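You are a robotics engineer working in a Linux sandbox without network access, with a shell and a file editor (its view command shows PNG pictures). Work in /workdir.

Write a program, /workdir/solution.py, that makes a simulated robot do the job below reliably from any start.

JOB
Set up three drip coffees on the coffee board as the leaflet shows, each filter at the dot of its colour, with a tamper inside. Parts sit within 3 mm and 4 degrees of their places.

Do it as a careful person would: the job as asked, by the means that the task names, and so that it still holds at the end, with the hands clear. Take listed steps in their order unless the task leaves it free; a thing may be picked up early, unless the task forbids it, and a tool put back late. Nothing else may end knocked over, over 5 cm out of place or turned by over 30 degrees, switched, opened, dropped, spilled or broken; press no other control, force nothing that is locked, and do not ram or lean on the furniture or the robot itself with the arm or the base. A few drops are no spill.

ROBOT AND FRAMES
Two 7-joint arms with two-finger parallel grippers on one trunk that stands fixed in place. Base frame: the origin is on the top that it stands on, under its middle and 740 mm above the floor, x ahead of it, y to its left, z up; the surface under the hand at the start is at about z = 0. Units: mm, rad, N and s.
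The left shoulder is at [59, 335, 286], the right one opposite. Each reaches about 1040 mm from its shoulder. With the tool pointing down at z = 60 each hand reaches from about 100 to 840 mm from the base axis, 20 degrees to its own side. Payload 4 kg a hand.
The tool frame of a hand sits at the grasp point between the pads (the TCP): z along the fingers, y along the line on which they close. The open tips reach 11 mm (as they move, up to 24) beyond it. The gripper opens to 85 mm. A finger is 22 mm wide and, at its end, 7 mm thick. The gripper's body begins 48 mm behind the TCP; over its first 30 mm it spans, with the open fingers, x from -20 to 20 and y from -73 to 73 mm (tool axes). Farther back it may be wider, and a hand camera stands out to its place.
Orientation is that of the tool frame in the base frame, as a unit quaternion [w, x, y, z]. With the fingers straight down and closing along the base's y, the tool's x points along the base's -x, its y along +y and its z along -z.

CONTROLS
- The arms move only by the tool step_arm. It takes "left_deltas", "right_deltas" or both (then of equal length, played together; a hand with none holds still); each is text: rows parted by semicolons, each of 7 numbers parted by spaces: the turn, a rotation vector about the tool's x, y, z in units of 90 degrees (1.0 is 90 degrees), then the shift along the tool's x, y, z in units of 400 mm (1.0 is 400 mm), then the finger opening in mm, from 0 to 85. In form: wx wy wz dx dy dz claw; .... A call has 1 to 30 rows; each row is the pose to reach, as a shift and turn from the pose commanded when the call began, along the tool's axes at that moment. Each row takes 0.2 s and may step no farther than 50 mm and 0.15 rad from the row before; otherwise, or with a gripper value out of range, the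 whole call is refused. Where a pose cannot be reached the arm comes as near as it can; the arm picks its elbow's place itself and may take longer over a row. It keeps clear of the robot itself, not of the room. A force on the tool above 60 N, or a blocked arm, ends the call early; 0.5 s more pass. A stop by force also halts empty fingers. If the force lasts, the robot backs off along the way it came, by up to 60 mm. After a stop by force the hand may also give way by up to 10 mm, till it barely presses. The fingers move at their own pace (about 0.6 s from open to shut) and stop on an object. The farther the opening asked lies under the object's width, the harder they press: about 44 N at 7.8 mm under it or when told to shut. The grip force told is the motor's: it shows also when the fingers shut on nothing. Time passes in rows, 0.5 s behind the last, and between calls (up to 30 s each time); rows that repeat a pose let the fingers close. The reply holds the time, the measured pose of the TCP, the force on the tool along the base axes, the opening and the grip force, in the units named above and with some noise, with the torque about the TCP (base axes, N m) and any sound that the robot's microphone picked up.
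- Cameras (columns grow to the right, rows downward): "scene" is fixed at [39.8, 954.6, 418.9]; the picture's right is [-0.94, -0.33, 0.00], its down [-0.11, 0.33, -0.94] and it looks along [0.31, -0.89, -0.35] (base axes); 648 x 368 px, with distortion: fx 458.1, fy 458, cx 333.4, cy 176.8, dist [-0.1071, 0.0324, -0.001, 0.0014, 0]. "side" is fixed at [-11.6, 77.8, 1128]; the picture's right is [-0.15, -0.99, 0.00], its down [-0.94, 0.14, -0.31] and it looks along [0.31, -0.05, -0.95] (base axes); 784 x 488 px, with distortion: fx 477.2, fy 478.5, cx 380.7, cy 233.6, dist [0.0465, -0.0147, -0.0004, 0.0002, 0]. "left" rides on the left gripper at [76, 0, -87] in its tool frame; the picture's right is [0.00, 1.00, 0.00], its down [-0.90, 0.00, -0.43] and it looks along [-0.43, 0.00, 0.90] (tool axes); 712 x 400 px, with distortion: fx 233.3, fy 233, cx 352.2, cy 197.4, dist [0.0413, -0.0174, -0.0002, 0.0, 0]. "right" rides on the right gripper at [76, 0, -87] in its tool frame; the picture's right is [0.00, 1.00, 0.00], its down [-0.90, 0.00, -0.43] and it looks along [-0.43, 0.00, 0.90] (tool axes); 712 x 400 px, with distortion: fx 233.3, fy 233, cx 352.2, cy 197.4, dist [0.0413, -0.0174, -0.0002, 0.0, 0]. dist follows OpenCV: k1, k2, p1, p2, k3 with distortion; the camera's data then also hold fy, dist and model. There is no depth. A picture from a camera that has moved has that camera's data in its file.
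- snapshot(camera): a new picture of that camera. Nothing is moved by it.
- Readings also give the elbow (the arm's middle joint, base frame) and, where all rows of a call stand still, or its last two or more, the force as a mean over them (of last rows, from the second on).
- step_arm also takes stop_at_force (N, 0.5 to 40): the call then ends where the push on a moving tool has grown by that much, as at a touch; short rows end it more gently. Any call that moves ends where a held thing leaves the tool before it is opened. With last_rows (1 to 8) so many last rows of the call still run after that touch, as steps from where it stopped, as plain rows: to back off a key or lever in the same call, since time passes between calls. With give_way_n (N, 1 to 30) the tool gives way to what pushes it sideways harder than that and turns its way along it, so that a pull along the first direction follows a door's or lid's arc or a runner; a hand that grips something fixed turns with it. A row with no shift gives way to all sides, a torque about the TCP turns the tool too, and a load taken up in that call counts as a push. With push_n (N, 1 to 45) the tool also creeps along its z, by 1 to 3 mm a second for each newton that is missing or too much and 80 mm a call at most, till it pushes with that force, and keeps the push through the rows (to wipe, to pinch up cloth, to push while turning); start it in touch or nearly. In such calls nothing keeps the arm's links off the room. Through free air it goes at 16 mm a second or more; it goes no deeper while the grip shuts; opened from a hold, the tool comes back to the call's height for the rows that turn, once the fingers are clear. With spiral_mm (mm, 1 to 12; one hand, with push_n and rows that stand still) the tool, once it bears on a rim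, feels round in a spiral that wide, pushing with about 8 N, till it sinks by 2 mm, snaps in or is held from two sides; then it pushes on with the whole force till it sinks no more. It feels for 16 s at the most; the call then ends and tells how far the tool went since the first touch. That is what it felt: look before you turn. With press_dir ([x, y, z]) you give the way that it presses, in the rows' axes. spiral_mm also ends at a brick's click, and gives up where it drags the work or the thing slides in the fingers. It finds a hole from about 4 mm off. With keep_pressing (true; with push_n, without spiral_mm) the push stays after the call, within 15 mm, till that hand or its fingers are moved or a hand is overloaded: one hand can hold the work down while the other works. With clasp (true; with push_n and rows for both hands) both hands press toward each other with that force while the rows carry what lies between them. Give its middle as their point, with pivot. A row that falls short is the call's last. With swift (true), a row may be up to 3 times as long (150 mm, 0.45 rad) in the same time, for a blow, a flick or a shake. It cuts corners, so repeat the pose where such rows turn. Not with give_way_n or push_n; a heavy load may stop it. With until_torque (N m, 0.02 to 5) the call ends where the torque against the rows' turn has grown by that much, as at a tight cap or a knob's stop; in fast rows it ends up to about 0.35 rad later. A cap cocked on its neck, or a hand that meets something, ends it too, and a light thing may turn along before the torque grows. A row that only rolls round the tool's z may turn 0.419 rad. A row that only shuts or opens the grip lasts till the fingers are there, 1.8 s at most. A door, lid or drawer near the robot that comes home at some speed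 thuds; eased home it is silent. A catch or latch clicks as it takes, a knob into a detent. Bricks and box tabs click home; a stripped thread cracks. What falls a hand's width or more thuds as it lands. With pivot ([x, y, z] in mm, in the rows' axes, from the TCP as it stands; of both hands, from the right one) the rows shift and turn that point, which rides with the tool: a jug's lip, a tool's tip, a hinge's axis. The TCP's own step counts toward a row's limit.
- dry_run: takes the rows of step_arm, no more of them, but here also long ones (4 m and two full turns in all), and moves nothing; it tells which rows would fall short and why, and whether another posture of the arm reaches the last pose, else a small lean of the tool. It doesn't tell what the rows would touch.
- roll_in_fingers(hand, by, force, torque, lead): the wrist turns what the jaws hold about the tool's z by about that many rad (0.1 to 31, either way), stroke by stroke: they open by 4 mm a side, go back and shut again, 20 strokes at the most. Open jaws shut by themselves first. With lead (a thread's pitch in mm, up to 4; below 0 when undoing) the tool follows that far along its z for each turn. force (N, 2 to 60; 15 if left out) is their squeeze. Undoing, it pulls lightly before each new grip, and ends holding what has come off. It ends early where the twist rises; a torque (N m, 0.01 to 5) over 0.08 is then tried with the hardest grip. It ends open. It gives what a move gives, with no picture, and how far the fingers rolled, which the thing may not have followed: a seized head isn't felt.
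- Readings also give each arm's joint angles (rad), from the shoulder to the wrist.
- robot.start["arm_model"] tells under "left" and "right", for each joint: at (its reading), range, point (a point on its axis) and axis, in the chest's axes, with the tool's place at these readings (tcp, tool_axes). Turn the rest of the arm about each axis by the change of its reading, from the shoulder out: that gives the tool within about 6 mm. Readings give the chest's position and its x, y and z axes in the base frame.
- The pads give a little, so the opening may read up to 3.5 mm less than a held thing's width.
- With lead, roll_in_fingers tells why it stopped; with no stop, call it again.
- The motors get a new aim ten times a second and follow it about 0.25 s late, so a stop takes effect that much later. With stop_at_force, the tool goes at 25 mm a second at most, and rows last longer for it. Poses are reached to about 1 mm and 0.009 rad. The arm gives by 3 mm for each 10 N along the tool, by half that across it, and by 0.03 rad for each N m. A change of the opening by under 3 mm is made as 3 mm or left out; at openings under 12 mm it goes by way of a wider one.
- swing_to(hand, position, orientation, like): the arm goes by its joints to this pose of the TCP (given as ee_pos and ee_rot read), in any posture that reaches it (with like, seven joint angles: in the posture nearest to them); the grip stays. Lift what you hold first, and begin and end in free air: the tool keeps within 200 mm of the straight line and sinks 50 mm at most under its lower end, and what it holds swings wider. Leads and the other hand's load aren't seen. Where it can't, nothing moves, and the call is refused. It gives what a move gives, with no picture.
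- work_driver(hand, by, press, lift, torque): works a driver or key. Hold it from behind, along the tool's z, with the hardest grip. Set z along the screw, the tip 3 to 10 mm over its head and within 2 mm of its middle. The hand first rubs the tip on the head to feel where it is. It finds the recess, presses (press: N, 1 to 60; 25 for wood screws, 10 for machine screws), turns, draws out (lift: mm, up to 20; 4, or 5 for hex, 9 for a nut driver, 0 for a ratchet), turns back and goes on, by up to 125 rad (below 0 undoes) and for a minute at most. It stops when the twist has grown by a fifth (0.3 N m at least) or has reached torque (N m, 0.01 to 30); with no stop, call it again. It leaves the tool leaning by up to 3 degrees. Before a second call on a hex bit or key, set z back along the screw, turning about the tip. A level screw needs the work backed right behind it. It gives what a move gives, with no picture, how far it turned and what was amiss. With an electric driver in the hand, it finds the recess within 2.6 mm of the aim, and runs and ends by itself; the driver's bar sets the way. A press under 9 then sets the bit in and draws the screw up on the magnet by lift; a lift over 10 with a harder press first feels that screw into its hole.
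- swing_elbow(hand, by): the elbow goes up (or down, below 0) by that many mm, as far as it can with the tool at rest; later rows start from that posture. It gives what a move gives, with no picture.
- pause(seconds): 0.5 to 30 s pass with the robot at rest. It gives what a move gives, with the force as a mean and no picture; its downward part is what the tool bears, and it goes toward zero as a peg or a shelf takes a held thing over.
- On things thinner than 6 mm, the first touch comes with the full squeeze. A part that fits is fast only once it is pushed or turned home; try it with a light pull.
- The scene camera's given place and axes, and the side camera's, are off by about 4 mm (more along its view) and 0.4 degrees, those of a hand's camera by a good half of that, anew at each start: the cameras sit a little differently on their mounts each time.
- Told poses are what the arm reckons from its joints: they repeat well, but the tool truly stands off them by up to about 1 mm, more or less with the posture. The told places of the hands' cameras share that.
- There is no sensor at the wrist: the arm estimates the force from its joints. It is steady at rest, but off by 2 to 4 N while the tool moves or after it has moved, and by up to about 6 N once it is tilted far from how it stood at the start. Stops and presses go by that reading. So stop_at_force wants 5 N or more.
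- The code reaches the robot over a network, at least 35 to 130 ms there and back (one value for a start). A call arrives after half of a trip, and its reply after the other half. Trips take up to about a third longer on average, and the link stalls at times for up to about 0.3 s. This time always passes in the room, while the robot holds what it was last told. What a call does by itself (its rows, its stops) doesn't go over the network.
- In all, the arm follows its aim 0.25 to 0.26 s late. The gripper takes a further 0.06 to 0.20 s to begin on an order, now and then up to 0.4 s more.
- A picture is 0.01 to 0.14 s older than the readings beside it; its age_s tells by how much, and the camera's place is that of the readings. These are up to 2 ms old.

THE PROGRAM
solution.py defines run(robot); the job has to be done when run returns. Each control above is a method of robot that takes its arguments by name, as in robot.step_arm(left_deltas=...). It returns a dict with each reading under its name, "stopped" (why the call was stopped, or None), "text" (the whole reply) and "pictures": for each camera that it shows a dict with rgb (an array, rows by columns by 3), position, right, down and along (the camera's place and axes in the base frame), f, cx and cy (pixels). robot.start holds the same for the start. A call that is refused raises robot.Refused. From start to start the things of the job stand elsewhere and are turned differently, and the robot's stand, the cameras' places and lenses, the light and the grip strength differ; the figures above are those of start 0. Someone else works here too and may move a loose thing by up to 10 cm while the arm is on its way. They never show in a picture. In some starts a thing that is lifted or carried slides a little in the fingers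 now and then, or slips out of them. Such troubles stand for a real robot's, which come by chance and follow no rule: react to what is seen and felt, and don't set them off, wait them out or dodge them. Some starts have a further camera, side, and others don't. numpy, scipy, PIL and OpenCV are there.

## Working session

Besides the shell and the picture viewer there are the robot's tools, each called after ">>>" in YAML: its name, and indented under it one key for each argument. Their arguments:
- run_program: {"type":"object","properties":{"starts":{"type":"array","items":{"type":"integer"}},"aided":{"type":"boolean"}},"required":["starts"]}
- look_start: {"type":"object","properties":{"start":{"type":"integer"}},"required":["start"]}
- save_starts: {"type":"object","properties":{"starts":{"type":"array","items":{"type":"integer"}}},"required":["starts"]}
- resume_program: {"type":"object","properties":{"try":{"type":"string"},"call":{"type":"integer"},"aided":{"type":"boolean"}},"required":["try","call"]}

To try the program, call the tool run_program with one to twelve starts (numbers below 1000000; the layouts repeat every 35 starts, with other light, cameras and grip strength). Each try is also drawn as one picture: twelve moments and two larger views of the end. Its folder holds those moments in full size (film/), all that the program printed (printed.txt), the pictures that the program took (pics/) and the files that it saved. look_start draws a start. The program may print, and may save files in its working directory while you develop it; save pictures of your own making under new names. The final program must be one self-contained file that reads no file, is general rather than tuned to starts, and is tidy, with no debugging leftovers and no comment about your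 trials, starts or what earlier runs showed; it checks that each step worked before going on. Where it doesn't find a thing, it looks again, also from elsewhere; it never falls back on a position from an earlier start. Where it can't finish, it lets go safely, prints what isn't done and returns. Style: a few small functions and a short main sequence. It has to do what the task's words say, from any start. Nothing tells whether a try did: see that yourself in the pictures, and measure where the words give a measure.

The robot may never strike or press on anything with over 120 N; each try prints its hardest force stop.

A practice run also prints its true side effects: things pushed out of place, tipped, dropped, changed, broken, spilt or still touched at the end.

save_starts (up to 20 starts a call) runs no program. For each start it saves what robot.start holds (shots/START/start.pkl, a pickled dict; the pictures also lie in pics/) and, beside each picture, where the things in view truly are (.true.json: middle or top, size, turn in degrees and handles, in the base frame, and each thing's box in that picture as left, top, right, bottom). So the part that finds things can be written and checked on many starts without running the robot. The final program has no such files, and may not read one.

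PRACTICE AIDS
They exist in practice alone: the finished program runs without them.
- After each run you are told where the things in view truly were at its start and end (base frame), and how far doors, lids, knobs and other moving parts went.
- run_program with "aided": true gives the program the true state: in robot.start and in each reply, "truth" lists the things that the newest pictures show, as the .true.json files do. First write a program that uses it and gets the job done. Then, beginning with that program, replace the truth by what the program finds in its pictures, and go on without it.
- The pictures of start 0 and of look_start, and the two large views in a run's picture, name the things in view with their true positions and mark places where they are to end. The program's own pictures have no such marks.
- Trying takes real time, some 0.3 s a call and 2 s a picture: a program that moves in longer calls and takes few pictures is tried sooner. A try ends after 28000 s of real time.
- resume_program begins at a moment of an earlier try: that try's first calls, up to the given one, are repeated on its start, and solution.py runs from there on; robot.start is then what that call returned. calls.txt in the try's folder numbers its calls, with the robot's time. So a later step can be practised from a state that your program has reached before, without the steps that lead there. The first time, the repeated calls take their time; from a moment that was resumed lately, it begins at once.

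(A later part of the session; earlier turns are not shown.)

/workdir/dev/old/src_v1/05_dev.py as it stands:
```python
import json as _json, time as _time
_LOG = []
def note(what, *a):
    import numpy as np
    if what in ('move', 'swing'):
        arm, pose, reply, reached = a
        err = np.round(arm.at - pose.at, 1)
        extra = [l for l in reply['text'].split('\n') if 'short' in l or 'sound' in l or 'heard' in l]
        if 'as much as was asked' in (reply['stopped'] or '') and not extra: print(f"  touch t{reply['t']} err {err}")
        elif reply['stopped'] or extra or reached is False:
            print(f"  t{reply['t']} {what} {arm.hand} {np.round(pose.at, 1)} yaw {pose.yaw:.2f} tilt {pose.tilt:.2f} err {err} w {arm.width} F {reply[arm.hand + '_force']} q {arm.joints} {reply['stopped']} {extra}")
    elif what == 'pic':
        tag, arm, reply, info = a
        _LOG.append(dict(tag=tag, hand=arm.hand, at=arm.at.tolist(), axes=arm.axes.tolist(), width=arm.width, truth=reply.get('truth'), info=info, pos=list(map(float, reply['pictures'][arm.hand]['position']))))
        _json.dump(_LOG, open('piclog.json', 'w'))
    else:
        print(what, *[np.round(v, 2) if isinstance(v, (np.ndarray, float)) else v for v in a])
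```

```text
.

start 49: the program ran to its end; ended at 602 s after 417 calls; force stops 0; side effects: none; picture: runs/027_start49/film.png
truly, at the start (base frame, mm): small coffee glass middle [166.0, 111.0, 41.0], turned 126.0 degrees; red drip plate middle [458.0, 429.0, 8.0], turned 180.0 degrees; red filter cup middle [399.0, -52.0, 30.0], turned -169.0 degrees; coffee tamper middle [182.0, -231.0, 18.0], turned 139.0 degrees; red filter lid middle [225.0, -47.0, 14.0], turned 164.0 degrees; small coffee glass middle [399.0, 529.0, 41.0], turned -32.0 degrees; blue drip plate middle [462.0, 304.0, 8.0], turned 12.0 degrees; blue filter cup middle [129.0, -108.0, 30.0], turned -61.0 degrees; coffee tamper middle [331.0, -165.0, 18.0], turned 48.0 degrees; blue filter lid middle [588.0, -92.0, 14.0], turned -4.0 degrees; small coffee glass middle [218.0, 383.0, 41.0], turned -122.0 degrees; gold drip plate middle [55.0, 482.0, 8.0], turned 156.0 degrees; gold filter cup middle [477.0, 122.0, 30.0], turned -32.0 degrees; coffee tamper middle [499.0, -43.0, 18.0], turned -109.0 degrees; gold filter lid middle [448.0, -199.0, 14.0], turned 3.0 degrees; leaflet middle [649.0, 225.0, 133.0], turned -89.0 degrees
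truly, at the end (base frame, mm): small coffee glass middle [344.0, 200.0, 57.0], turned -164.0 degrees; red drip plate middle [344.0, 308.0, 100.0], turned 176.0 degrees; red filter cup middle [344.0, 308.0, 126.0], turned -125.0 degrees; coffee tamper middle [345.0, 91.0, 136.0], turned 161.0 degrees; red filter lid middle [344.0, 308.0, 164.0], turned -134.0 degrees; small coffee glass middle [345.0, 92.0, 57.0], turned -57.0 degrees; blue drip plate middle [344.0, 201.0, 100.0], turned 7.0 degrees; blue filter cup middle [344.0, 200.0, 126.0], turned -4.0 degrees; coffee tamper middle [343.0, 200.0, 136.0], turned 83.0 degrees; blue filter lid middle [344.0, 200.0, 164.0], turned 34.0 degrees; small coffee glass middle [344.0, 308.0, 57.0], turned -160.0 degrees; gold drip plate middle [345.0, 92.0, 100.0], turned -66.0 degrees; gold filter cup middle [344.0, 91.0, 126.0], turned -105.0 degrees; coffee tamper middle [345.0, 308.0, 136.0], turned -76.0 degrees; gold filter lid middle [345.0, 92.0, 164.0], turned 40.0 degrees
below red cup score 1.00 err [0.0 -0.2 0.0] tilt 0 off [0.6 -0.0]
  NO DOTS
  held  [0.1 -0.1 0.3] lean -0.0 score 0.99 err [0.6 0.3 -0.6] tilt 1 tool tilt 0.00
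  over red lid [0.3 -1.4 10.5]
  seated red lid [0.7 0.7 -0.6]
  check red lid score 0.86 err [-0.2 0.5 0.0] tilt 0 off [-0.5 -0.1]
  cup off [-0.5 -0.1  0. ]
t537.5 plan blue lid [587 -91 0] ('right', '[578.72 -0.43 39.47 0.52 0.00 0.00]', 23) 1.19
  far blue lid score 0.84 err [-2.0 -1.5 0.0] tilt 0
  near blue lid score 0.92 err [-1.1 -1.3 0.0] tilt 0
  grip blue lid score 1.00 err [-1.2 -0.9 0.0] tilt 1 w 14.8 in tool [0.6 -0.6 39.6]
  held  [0.1 0.7 -0.3] lean -0.0 score 1.00 err [-1.4 -0.2 0.3] tilt 0 tool tilt -0.00
  dots 1 rms 0.0 [-1.2 -1.5] [0.05] 
  below blue cup score 1.00 err [-0.8 -0.2 0.0] tilt 0 off [0.0 0.5]
  held  [0.0 0.2 -0.0] lean -0.0 score 0.99 err [-1.2 -0.4 -0.2] tilt 0 tool tilt -0.00
  over blue lid [0.2 0.2 11.1]
  seated blue lid [-0.7 0.5 -0.2]
  check blue lid score 0.78 err [-0.9 -0.8 0.0] tilt 0 off [-0.3 0.2]
  cup off [-0.3  0.2  0. ]
t569.8 plan gold lid [449 -198 0] ('right', '[410.97 -0.33 39.47 0.52 0.00 0.00]', 23) 0.84
  far gold lid score 0.84 err [-1.4 -1.5 0.0] tilt 0
  near gold lid score 0.92 err [-0.9 -1.1 0.0] tilt 0
  grip gold lid score 1.00 err [-1.1 -0.5 0.0] tilt 1 w 14.8 in tool [0.2 -0.5 39.9]
  held  [0.0 0.4 -0.4] lean -0.2 score 1.00 err [-0.9 -0.4 -0.5] tilt 1 tool tilt 0.00
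  below gold cup score 1.00 err [-0.5 -0.3 0.0] tilt 0 off [-1.0 -0.5]
  held  [0.0 0.3 0.1] lean -0.1 score 0.98 err [-1.2 0.3 -0.2] tilt 1 tool tilt 0.00
  over gold lid [0.8 -0.5 10.3]
  seated gold lid [0.2 0.2 0.1]
  check gold lid score 0.95 err [-1.2 -0.8 0.0] tilt 0 off [0.9 -0.0]
  cup off [ 0.9 -0.   0. ]
All three coffees are set up.
robot time 602.2 wall 1413 cpu 65




























































































































































































































































































































































































































































































































































































































































































































.

start 50: the program ran to its end; ended at 588 s after 387 calls; force stops 0; side effects: none; picture: runs/027_start50/film.png
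truly, at the start (base frame, mm): small coffee glass middle [399.0, 376.0, 41.0], turned -5.0 degrees; red drip plate middle [68.0, 186.0, 8.0], turned -26.0 degrees; red filter cup middle [490.0, -236.0, 30.0], turned 172.0 degrees; coffee tamper middle [286.0, -316.0, 18.0], turned 154.0 degrees; red filter lid middle [111.0, -157.0, 14.0], turned -130.0 degrees; small coffee glass middle [483.0, 65.0, 41.0], turned -170.0 degrees; blue drip plate middle [421.0, 269.0, 8.0], turned -158.0 degrees; blue filter cup middle [177.0, 52.0, 30.0], turned -68.0 degrees; coffee tamper middle [380.0, -419.0, 18.0], turned 14.0 degrees; blue filter lid middle [647.0, -247.0, 14.0], turned -86.0 degrees; small coffee glass middle [472.0, 143.0, 41.0], turned -91.0 degrees; gold drip plate middle [202.0, 363.0, 8.0], turned 169.0 degrees; gold filter cup middle [488.0, -86.0, 30.0], turned 161.0 degrees; coffee tamper middle [475.0, -339.0, 18.0], turned 65.0 degrees; gold filter lid middle [422.0, -536.0, 14.0], turned 127.0 degrees; coffee tin lid middle [650.0, 400.0, 92.0], turned -90.0 degrees
truly, at the end (base frame, mm): small coffee glass middle [344.0, -108.0, 57.0], turned -85.0 degrees; red drip plate middle [343.0, 109.0, 100.0], turned -42.0 degrees; red filter cup middle [344.0, 108.0, 126.0], turned -144.0 degrees; coffee tamper middle [345.0, 108.0, 136.0], turned -153.0 degrees; red filter lid middle [345.0, 108.0, 164.0], turned -84.0 degrees; small coffee glass middle [344.0, 0.0, 57.0], turned 158.0 degrees; blue drip plate middle [344.0, 0.0, 100.0], turned 147.0 degrees; blue filter cup middle [344.0, 1.0, 126.0], turned -65.0 degrees; coffee tamper middle [344.0, -108.0, 136.0], turned 67.0 degrees; blue filter lid middle [343.0, 0.0, 164.0], turned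 -166.0 degrees; small coffee glass middle [344.0, 108.0, 57.0], turned -179.0 degrees; gold drip plate middle [343.0, -108.0, 100.0], turned 40.0 degrees; gold filter cup middle [344.0, -107.0, 126.0], turned -161.0 degrees; coffee tamper middle [343.0, 0.0, 136.0], turned 116.0 degrees; gold filter lid middle [344.0, -108.0, 164.0], turned -165.0 degrees
 [-0.32] 
  below red cup score 1.00 err [0.7 0.0 0.0] tilt 0 off [-1.2 0.4]
  held  [0.1 0.2 0.1] lean -0.2 score 0.99 err [0.6 0.6 -0.2] tilt 1 tool tilt 0.01
  over red lid [0.3 -0.7 11.0]
  seated red lid [-0.1 -0.5 -0.4]
  check red lid score 0.91 err [0.6 -0.5 0.0] tilt 0 off [0.6 -0.5]
  cup off [ 0.6 -0.5  0. ]
t517.7 plan blue lid [646 -248 0] ('right', '[591.34 -0.13 40.80 4.71 -0.21 0.00]', 23) 2.54
  far blue lid score 0.84 err [-0.1 0.6 0.0] tilt 0
  near blue lid score 0.92 err [-0.8 0.5 0.0] tilt 0
  grip blue lid score 1.00 err [-0.8 0.1 0.0] tilt 1 w 14.8 in tool [5.0 0.8 40.5]
  held  [0.0 -0.1 -0.5] lean -0.2 score 0.97 err [0.4 0.5 -0.7] tilt 1 tool tilt -0.22
  dots 1 rms 0.0 [-1.5 -0.0] [0.04] 
  below blue cup score 0.96 err [-0.4 0.4 0.0] tilt 0 off [0.3 0.3]
  held  [0.1 -0.1 0.1] lean -0.2 score 0.92 err [-0.0 -0.1 -0.3] tilt 1 tool tilt -0.21
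  over blue lid [-0.2 -0.2 11.3]
  seated blue lid [-0.1 -0.2 -0.5]
  check blue lid score 0.75 err [-0.5 -0.2 0.0] tilt 0 off [-0.7 0.1]
  cup off [-0.7  0.1  0. ]
t557.0 plan gold lid [420 -535 0] ('right', '[414.51 0.52 39.47 0.52 0.00 0.00]', 23) 0.85
  far gold lid score 0.84 err [-1.5 -0.1 0.0] tilt 0
  near gold lid score 0.91 err [-0.3 -0.8 0.0] tilt 0
  grip gold lid score 1.00 err [-0.2 -0.9 0.0] tilt 1 w 14.8 in tool [0.1 -0.5 40.0]
  held  [-0.3 0.7 -1.0] lean -0.2 score 0.98 err [-0.0 0.3 -0.9] tilt 0 tool tilt 0.00
  below gold cup score 0.97 err [-0.5 0.3 0.0] tilt 0 off [0.8 0.9]
  held  [-0.1 0.1 0.4] lean -0.2 score 0.98 err [-1.0 -0.0 -0.4] tilt 0 tool tilt 0.00
  over gold lid [-0.6 0.0 10.8]
  seated gold lid [1.0 0.1 -0.3]
  check gold lid score 0.88 err [-0.6 0.2 -0.0] tilt 0 off [0.4 -0.3]
  cup off [ 0.4 -0.3  0. ]
All three coffees are set up.
robot time 587.8 wall 1234 cpu 59




























































































































































































































































































































































































































































































































































































































































































































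.
```

```bash
cd /workdir; ls; ls dev dev/src; cat dev/src/05_dev.py; cat dev/build.sh; cat dev/odd.sh
```

```text
__pycache__
dev
pics
runs
shots
solution.py
start0
view
dev:
build.sh
common.py
crops.py
det.pkl
ev.py
lib.py
ly5.pkl
meas.pkl
motion0.py
mounts.pkl
odd.sh
old
refit.py
res.py
src
sub.py
t_b.py
t_base.py
t_below.py
t_c.py
t_cal.py
t_chk.py
t_cover.py
t_creep.py
t_crop.py
t_det.py
t_det_rep.py
t_diff.py
t_dots.py
t_err.py
t_ev.py
t_hold.py
t_leaf.py
t_lid.py
t_low.py
t_ly2.py
t_ly3.py
t_ly4.py
t_ly5.py
t_ly6.py
t_lying.py
t_m.py
t_marks.py
t_meas.py
t_miss.py
t_move.py
t_nom.py
t_prof.py
t_prof2.py
t_rim.py
t_rim2.py
t_rim3.py
t_roll.py
t_slide.py
t_trace.py

dev/src:
05_dev.py
10_head.py
20_shot.py
30_see.py
40_arm.py
50_room.py
60_plan.py
70_job.py
90_drop.py
import json as _json, time as _time, builtins as _b
_LOG = []; _S = dict(tag='look', info=None, truth=None, t=0, t0=_time.time(), j3=0)
_NAMES = {'glass': 'small coffee glass', 'plate': 'drip plate', 'cup': 'filter cup', 'tamper': 'coffee tamper', 'lid': 'filter lid', 'tin': 'coffee tin'}
def _true(part, truth=None):
    import numpy as np
    ts = [t for t in truth or _S['truth'] or [] if _NAMES[part.kind] in t['name'] and (part.colour or '') in t['name']]
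    if not ts: return None, None
    mid = (part.foot + part.top) / 2
    t = min(ts, key=lambda t: np.linalg.norm(np.array(t['centre']) - mid))
    return mid - t['centre'], t['tilt']
def _f(v, n=1):
    import numpy as np
    return 'None' if v is None else '[' + ' '.join(f'{x:.{n}f}' for x in np.atleast_1d(v)) + ']'
def note(what, *a):
    import numpy as np
    if what in ('vs', 'held', 'seated', 'over'):
        def enc(x):
            if isinstance(x, Part): return dict(kind=x.kind, colour=x.colour, foot=x.foot.tolist(), axis=x.axis.tolist(), score=float(x.score), lying=x.lying)
            if isinstance(x, Arm): return dict(hand=x.hand, at=x.at.tolist(), axes=x.axes.tolist(), yaw=x.pose.yaw, tilt=x.pose.tilt, q=x.joints.tolist(), aim=x.aim_at.tolist())
            return x.tolist() if isinstance(x, np.ndarray) else x
        open('events.jsonl', 'a').write(_json.dumps([what, len(_LOG) - 1, *map(enc, a)]) + '\n')
    if what in ('move', 'swing'):
        arm, pose, reply, reached = a; _S['t'] = reply['t']
        extra = [l[:120] for l in reply['text'].split('\n') if 'short' in l or 'heard' in l]
        if abs(arm.joints[2]) > 1.3: print(f"  t{reply['t']} DRIFT {arm.hand} {_f(arm.joints, 2)}")
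        if 'as much as was asked' in (reply['stopped'] or '') and not extra: pass
        elif reply['stopped'] or extra or not reached:
            print(f"  t{reply['t']} ODD {what} {arm.hand} {_f(pose.at)} yaw {pose.yaw:.2f} tilt {pose.tilt:.2f} err {_f(arm.at - pose.at)} w {arm.width} F {reply[arm.hand + '_force']} q {_f(arm.joints, 2)} {reply['stopped']} {extra}")
    elif what == 'tag':
        _S['tag'] = a[0]; p = a[1]; _S['info'] = dict(kind=p.kind, colour=p.colour, foot=p.foot.tolist(), axis=p.axis.tolist(), lying=p.lying)
    elif what == 'pic':
        arm, reply = a; _S['truth'] = reply.get('truth')
        _LOG.append(dict(tag=_S['tag'], hand=arm.hand, at=arm.at.tolist(), axes=arm.axes.tolist(), width=arm.width, truth=reply.get('truth'), info=_S['info'], mount=arm.mount.tolist(), t=_S['t']))
        _S['tag'] = 'look'; _S['info'] = None
        _json.dump(_LOG, open('piclog.json', 'w'))
    elif what in ('cand', 'dot'):
        pass
    elif what == 'fallen':
        p, shots, trace = a; e, tilt = _true(p)
        open('events.jsonl', 'a').write(_json.dumps(['fallen', len(_LOG) - 1, len(shots), p.kind, p.colour, trace.tolist()]) + '\n')
        print(f"  fallen? {p} lying {p.lying} {_f(p.middle, 0)} head {np.degrees(p.heading):.0f} agree {_f([agreement([s], p) for s in shots], 2)} err {_f(e)} tilt {tilt}")
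    elif what == 'dots seen':
        if not a[0]: print('  NO DOTS')
    elif what == 'dots':
        n, res, x, cal = a
        if cal or n == 0 or abs(x[:2]).max() > 1.2: print('  dots', n, 'rms', round(float(res[:2 * n].std()), 2) if n else '', _f(x[:2]), _f(np.degrees(x[2]), 2), (_f(x[3:6]), _f(np.degrees(x[6:]), 2)) if cal else '')
    elif what == 'shift':
        old, new = a
        if np.linalg.norm(old.foot - new.foot) > 8: print(f"  t{_S['t']} MOVED {old} {_f(old.foot, 0)} -> {_f(new.foot, 0)} score {new.score:.2f} err {_f(_true(new)[0])}")
    elif what == 'new':
        if _S.get('surveyed'): print(f"  t{_S['t']} NEW {a[0]} {_f(a[0].foot, 0)} {a[0].score:.2f} err {_f(_true(a[0])[0])}")
    elif what == 'surveyed':
        T = a[0]; _S['surveyed'] = True; truth = [t for l in _LOG for t in l['truth'] or []]
        print('board', _f(T.board.middle), round(np.degrees(T.board.yaw), 2), T.board.order, 'leaflet', _f(T.leaflet.front, 0), round(np.degrees(T.leaflet.yaw), 1), 'parts', len(T.loose), 't', _S['t'])
        print('  ' + '; '.join(f"{p} {_f(p.foot[:2], 0)} {p.score:.2f}" + (f" e{np.linalg.norm(_true(p, truth)[0]):.0f}" if truth and _true(p, truth)[0] is not None else '') for p in T.loose))
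    elif what == 'plan':
        part, best, cost = a
        if best is None and _S.get('noplan') is part: return
        _S['noplan'] = part
        print(f"t{_S['t']} plan {part} {_f(part.foot, 0)}", best and (best.arm.hand, _f(best.arm.polar(best.pose(part)), 2), best.hold), round(float(cost), 2))
    elif what == 'vs':
        tag, part, arm = a[:3]; e, tilt = _true(part); R = turn(UP, arm.pose.yaw)
        print(f"  {tag} {part} score {part.score:.2f} err {_f(None if e is None else e @ R)} tilt {tilt}" + (f" off {_f((part.foot - a[3])[:2])}" if len(a) > 3 else '') + (f" w {arm.width} in tool {_f(arm.axes.T @ (part.foot - arm.at))}" if tag == 'grip' else ''))
    elif what == 'held':
        load, seen, arm = a; R = turn(UP, arm.pose.yaw); e, tilt = _true(seen)
        d = (seen.foot - load.foot) @ R
        print(f"  held {'SLID' if np.linalg.norm(d) > 1.5 else ''} {_f(d)} lean {np.degrees((seen.axis - load.axis) @ R[:, 0]):.1f} score {seen.score:.2f} err {_f(None if e is None else e @ R)} tilt {tilt} tool tilt {arm.pose.tilt:.2f}")
    elif what in ('seated', 'over'):
        print(f"  {what} {a[0]} {_f(a[0].foot - a[1])}")
    elif what == 'end':
        print('robot time', _S['t'], 'wall', round(_time.time() - _S['t0']), 'cpu', round(_time.process_time())); print('\n' * 700 + '.')
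    else:
        print(' ', what, *a)


#!/bin/bash
# build.sh [final | drop KINDS]
cd /workdir/dev/src
if [ "$1" = final ]; then cat 10_* 20_* 30_* 40_* 50_* 60_* 70_* | grep -v '# DEV$' > /workdir/solution.py
else cat 05_* 10_* 20_* 30_* 40_* 50_* 60_* 70_* > /workdir/solution.py; fi
if [ "$1" = drop ]; then cat 90_drop.py >> /workdir/solution.py; echo "DROP_KINDS = '$2'.split()" >> /workdir/solution.py; fi
python3 -m py_compile /workdir/solution.py && wc -l /workdir/solution.py; python3 -m pyflakes /workdir/solution.py 2>/dev/null | head
#!/bin/bash
for d in "$@"; do echo "=== $d"; grep -v -E '^  (far|near|grip|held  |below|over|seated|check|dots [0-9]|NO DOTS)|^t[0-9.]+ plan .*\(|^board|^  [a-z ]+\[.*;|^ *\.$|DRIFT' /workdir/runs/$d/printed.txt | cut -c1-${W:-230} | uniq | head -${N:-22}; done
```

```bash
cd /workdir/dev; sed -i "s/print('\\\\n' \* 700 + '.')/print(' ' * 2000 + '.')/" src/05_dev.py; grep -n "robot time" src/05_dev.py; ls /workdir/runs | tail -15; N=40 ./odd.sh $(ls /workdir/runs | grep ^027)
```

```text
71:        print('robot time', _S['t'], 'wall', round(_time.time() - _S['t0']), 'cpu', round(_time.process_time())); print(' ' * 2000 + '.')
026_start2
026_start5
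026_start8
027_start35
027_start36
027_start37
027_start38
027_start39
027_start40
027_start41
027_start42
027_start43
027_start48
027_start49
027_start50
=== 027_start35
  held SLID [-0.0 -0.5 1.5] lean 0.3 score 1.00 err [0.6 -1.1 0.3] tilt 1 tool tilt -0.00
  held SLID [-0.4 0.3 -1.4] lean -0.1 score 0.97 err [0.0 1.2 -0.1] tilt 0 tool tilt -0.00
  held SLID [3.3 -0.7 -0.4] lean 0.3 score 0.74 err [1.7 -0.2 -0.9] tilt 0 tool tilt -0.42
  cup off [-0.  -0.5  0. ]
  cup off [-0.1  0.5  0. ]
  t469.4 ODD move right [401.1 12.5 221.7] yaw 0.33 tilt 0.00 err [95.5 -221.6 -0.0] w 3.5 F [-0.4, -1.9, 2.1] q [0.02 0.45 -0.38 1.60 0.19 1.13 2.48] stopped in row 7 (right hand): the held thing left the tool; the commanded pose
the tamper slipped out of the fingers; trying again
  cup off [ 0.1 -0.3  0. ]
  cup off [-0.1  0.5  0. ]
  t481.3 NEW tamper [504 -260 0] 0.78 err [-0.1 1.9 -0.5]
  cup off [0.3 0.5 0. ]
  cup off [-0.2  0.1  0. ]
  cup off [ 0.2 -0.4  0. ]
  cup off [-0.1  0.2  0. ]
All three coffees are set up.
robot time 592.7 wall 1281 cpu 63

=== 027_start36
  cup off [-0.4  1.7  0. ]
  cup off [-0.3 -0.1  0. ]
  held SLID [-0.6 -0.4 2.2] lean 0.9 score 0.98 err [-0.5 -0.9 2.7] tilt 0 tool tilt 0.21
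  cup off [ 0.5 -0.3  0. ]
  t519.5 MOVED red lid [156 87 0] -> [95 61 0] score 0.92 err [3.1 1.2 0.0]
  t535.2 MOVED red lid [95 61 0] -> [83 54 0] score 0.85 err [0.9 -1.2 0.0]
  cup off [ 1.2 -1.7  0. ]
  cup off [-0.5  0.8  0. ]
  cup off [-0.5 -0.2  0. ]
  cup off [0.3 0.3 0. ]
All three coffees are set up.
robot time 651.8 wall 1469 cpu 63

=== 027_start37
  held SLID [0.2 -0.7 1.4] lean -0.1 score 1.00 err [-1.0 -0.9 0.9] tilt 3 tool tilt 0.00
the blue cup was not gripped; trying again
  t415.4 MOVED blue cup [316 -413 0] -> [237 -362 0] score 0.85 err [-0.5 -0.1 0.0]
  t429.6 ODD move right [288.7 -300.5 231.9] yaw -2.27 tilt -0.42 err [-0.8 -0.5 -1.7] w 46.0 F [1.6, -2.6, 2.4] q [-0.07 0.23 -0.53 2.00 0.28 1.34 0.28] stopped in row 6 (right hand): the held thing left the tool; the commanded p
the blue cup slipped out of the fingers; trying again
  t442.1 NEW blue cup [253 -293 0] 0.79 err [-0.2 -0.7 0.0]
  held SLID [-0.1 0.1 -1.9] lean -0.1 score 1.00 err [0.1 0.2 -0.6] tilt 0 tool tilt -0.01
  cup off [ 0.2 -0.1  0. ]
  cup off [ 0.6 -0.3  0. ]
  cup off [ 0.4 -1.1  0. ]
  cup off [ 1.3 -0.7  0. ]
  cup off [ 0.5 -0.   0. ]
  cup off [-0.2 -1.5  0. ]
All three coffees are set up.
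robot time 759.7 wall 1520 cpu 73

=== 027_start38
the blue plate is not where it was; trying again
  t272.1 NEW blue plate [534 409 0] 0.79 err [-0.8 -0.1 0.0]
  cup off [-0.4 -0.4  0. ]
  cup off [-0.5 -0.1  0. ]
  held SLID [-0.2 1.0 -1.7] lean 0.1 score 0.95 err [0.5 0.2 -1.5] tilt 0 tool tilt 0.00
  cup off [-0.9 -0.4  0. ]
  held SLID [-0.1 0.3 -1.6] lean -0.1 score 1.00 err [-0.2 0.6 -1.5] tilt 0 tool tilt -0.01
  cup off [-0.6 -0.5  0. ]
  cup off [0.3 0.4 0. ]
  held SLID [-0.2 0.2 -1.9] lean -0.1 score 1.00 err [-0.4 0.4 -1.4] tilt 0 tool tilt 0.21
  cup off [0.4 0.5 0. ]
All three coffees are set up.
robot time 593.1 wall 1345 cpu 61

=== 027_start39
  cup off [0.6 0.7 0. ]
  cup off [0.6 0.  0. ]
  cup off [-1.  -0.8  0. ]
  cup off [0.1 0.5 0. ]
  cup off [1. 0. 0.]
  cup off [1.  1.1 0. ]
All three coffees are set up.
robot time 628.5 wall 1308 cpu 61

=== 027_start40
  cup off [ 0.7 -0.4  0. ]
  cup off [0.7 0.6 0. ]
  held SLID [-0.8 -0.5 2.3] lean 1.1 score 1.00 err [0.8 -0.3 2.3] tilt 0 tool tilt 0.21
  cup off [ 0.  -0.2  0. ]
  held SLID [0.3 1.3 -0.9] lean -0.3 score 1.00 err [-0.5 0.3 -1.1] tilt 0 tool tilt -0.00
  cup off [ 0.4 -0.   0. ]
  cup off [-0.1 -0.1  0. ]
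  cup off [1.1 0.4 0. ]
All three coffees are set up.
robot time 580.0 wall 1250 cpu 58

=== 027_start41
  held SLID [-0.0 -0.3 -2.2] lean 0.1 score 1.00 err [-0.6 -0.9 1.1] tilt 0 tool tilt 0.21
  cup off [0.1 0.4 0. ]
  held SLID [0.1 0.1 -6.2] lean -0.2 score 0.95 err [1.0 0.0 -0.6] tilt 0 tool tilt -0.21
  cup off [ 0.4 -0.2  0. ]
  cup off [0.7 0.5 0. ]
  cup off [-0.1  0.7  0. ]
  cup off [0.2 0.6 0. ]
  cup off [0.1 0.6 0. ]
All three coffees are set up.
robot time 580.7 wall 1254 cpu 59

=== 027_start42
  cup off [ 0.9 -0.1  0. ]
  cup off [ 0.  -0.1  0. ]
  cup off [0.8 0.2 0. ]
  cup off [-0.3 -0.3  0. ]
  cup off [-0.1 -0.4  0. ]
  cup off [-0.1  0.5  0. ]
All three coffees are set up.
robot time 584.9 wall 1256 cpu 59

=== 027_start43
  held SLID [0.2 0.5 1.6] lean 0.2 score 0.91 err [0.9 0.8 -0.5] tilt 4 tool tilt -0.00
  held SLID [0.0 2.1 -0.2] lean -0.0 score 0.97 err [0.9 0.7 -0.9] tilt 1 tool tilt -0.00
  t418.1 ODD move left [196.7 -126.7 229.9] yaw -0.76 tilt 0.00 err [0.0 0.1 -43.4] w 46.0 F [1.6, 0.4, -0.7] q [0.80 0.63 -0.78 1.58 0.48 1.12 2.20] stopped in row 4 (left hand): the held thing left the tool; the commanded pose i
the gold cup slipped out of the fingers; trying again
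  t460.6 NEW gold cup [216 -107 0] 0.80 err [1.7 -0.6 0.0]
  cup off [ 0.3 -0.2  0. ]
  cup off [ 0.3 -0.   0. ]
  t556.5 ODD move right [405.7 -214.6 221.5] yaw -0.12 tilt -0.00 err [-130.4 -334.0 0.1] w 3.1 F [0.8, 1.3, 0.2] q [-1.16 0.13 -0.40 2.04 0.06 0.99 2.58] stopped in row 6 (right hand): the held thing left the tool; the commanded 
the tamper slipped out of the fingers; trying again
  cup off [ 0.4 -0.1  0. ]
  cup off [0.6 0.  0. ]
  t569.9 NEW tamper [233 -573 0] 0.79 err [1.1 -1.4 -0.5]
  cup off [1.1 0.2 0. ]
  held SLID [1.6 -0.8 0.4] lean 0.2 score 0.95 err [0.5 0.1 0.4] tilt 1 tool tilt -0.42
  cup off [ 0.2 -0.7  0. ]
  cup off [-0.1 -0.1  0. ]
  cup off [ 0.5 -0.7  0. ]
All three coffees are set up.
robot time 688.8 wall 1561 cpu 66

=== 027_start48
  held SLID [1.5 -0.4 -1.2] lean 0.8 score 1.00 err [1.2 0.7 -0.8] tilt 2 tool tilt 0.21
  cup off [-0.3  1.3  0. ]
  cup off [-0.3  0.7  0. ]
  cup off [-0.7  0.8  0. ]
  cup off [ 1.1 -0.4  0. ]
  cup off [ 0.5 -0.1  0. ]
  cup off [-0.  -0.3  0. ]
All three coffees are set up.
robot time 577.5 wall 1213 cpu 59

=== 027_start49
  held SLID [-1.4 0.5 0.5] lean 1.2 score 1.00 err [-0.9 -0.1 0.7] tilt 0 tool tilt 0.42
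  held SLID [1.9 -0.0 -0.2] lean -1.5 score 0.91 err [-0.2 -0.3 0.0] tilt 1 tool tilt 0.40
  held SLID [0.3 0.1 -4.0] lean 0.1 score 1.00 err [0.9 0.2 -1.3] tilt 0 tool tilt -0.00
  t405.1 ODD move left [398.3 334.4 221.5] yaw 0.45 tilt 0.01 err [103.4 -209.8 0.9] w 3.9 F [0.2, 0.3, -1.0] q [-0.07 0.65 -0.87 1.47 0.51 1.25 2.23] stopped in row 6 (left hand): the held thing left the tool; the commanded pose 
the tamper slipped out of the fingers; trying again
  t414.6 NEW tamper [511 77 0] 0.69 err [1.0 0.9 -0.5]
  cup off [ 0.8 -0.2  0. ]
  cup off [0.4 0.7 0. ]
  cup off [-0.8 -0.4  0. ]
  cup off [-0.5 -0.1  0. ]
  cup off [-0.3  0.2  0. ]
  cup off [ 0.9 -0.   0. ]
All three coffees are set up.
robot time 602.2 wall 1413 cpu 65

=== 027_start50
  cup off [-0.1  0.   0. ]
  cup off [0.4 0.6 0. ]
  cup off [0.5 0.7 0. ]
  cup off [ 0.6 -0.5  0. ]
  cup off [-0.7  0.1  0. ]
  cup off [ 0.4 -0.3  0. ]
All three coffees are set up.
robot time 587.8 wall 1234 cpu 59
```

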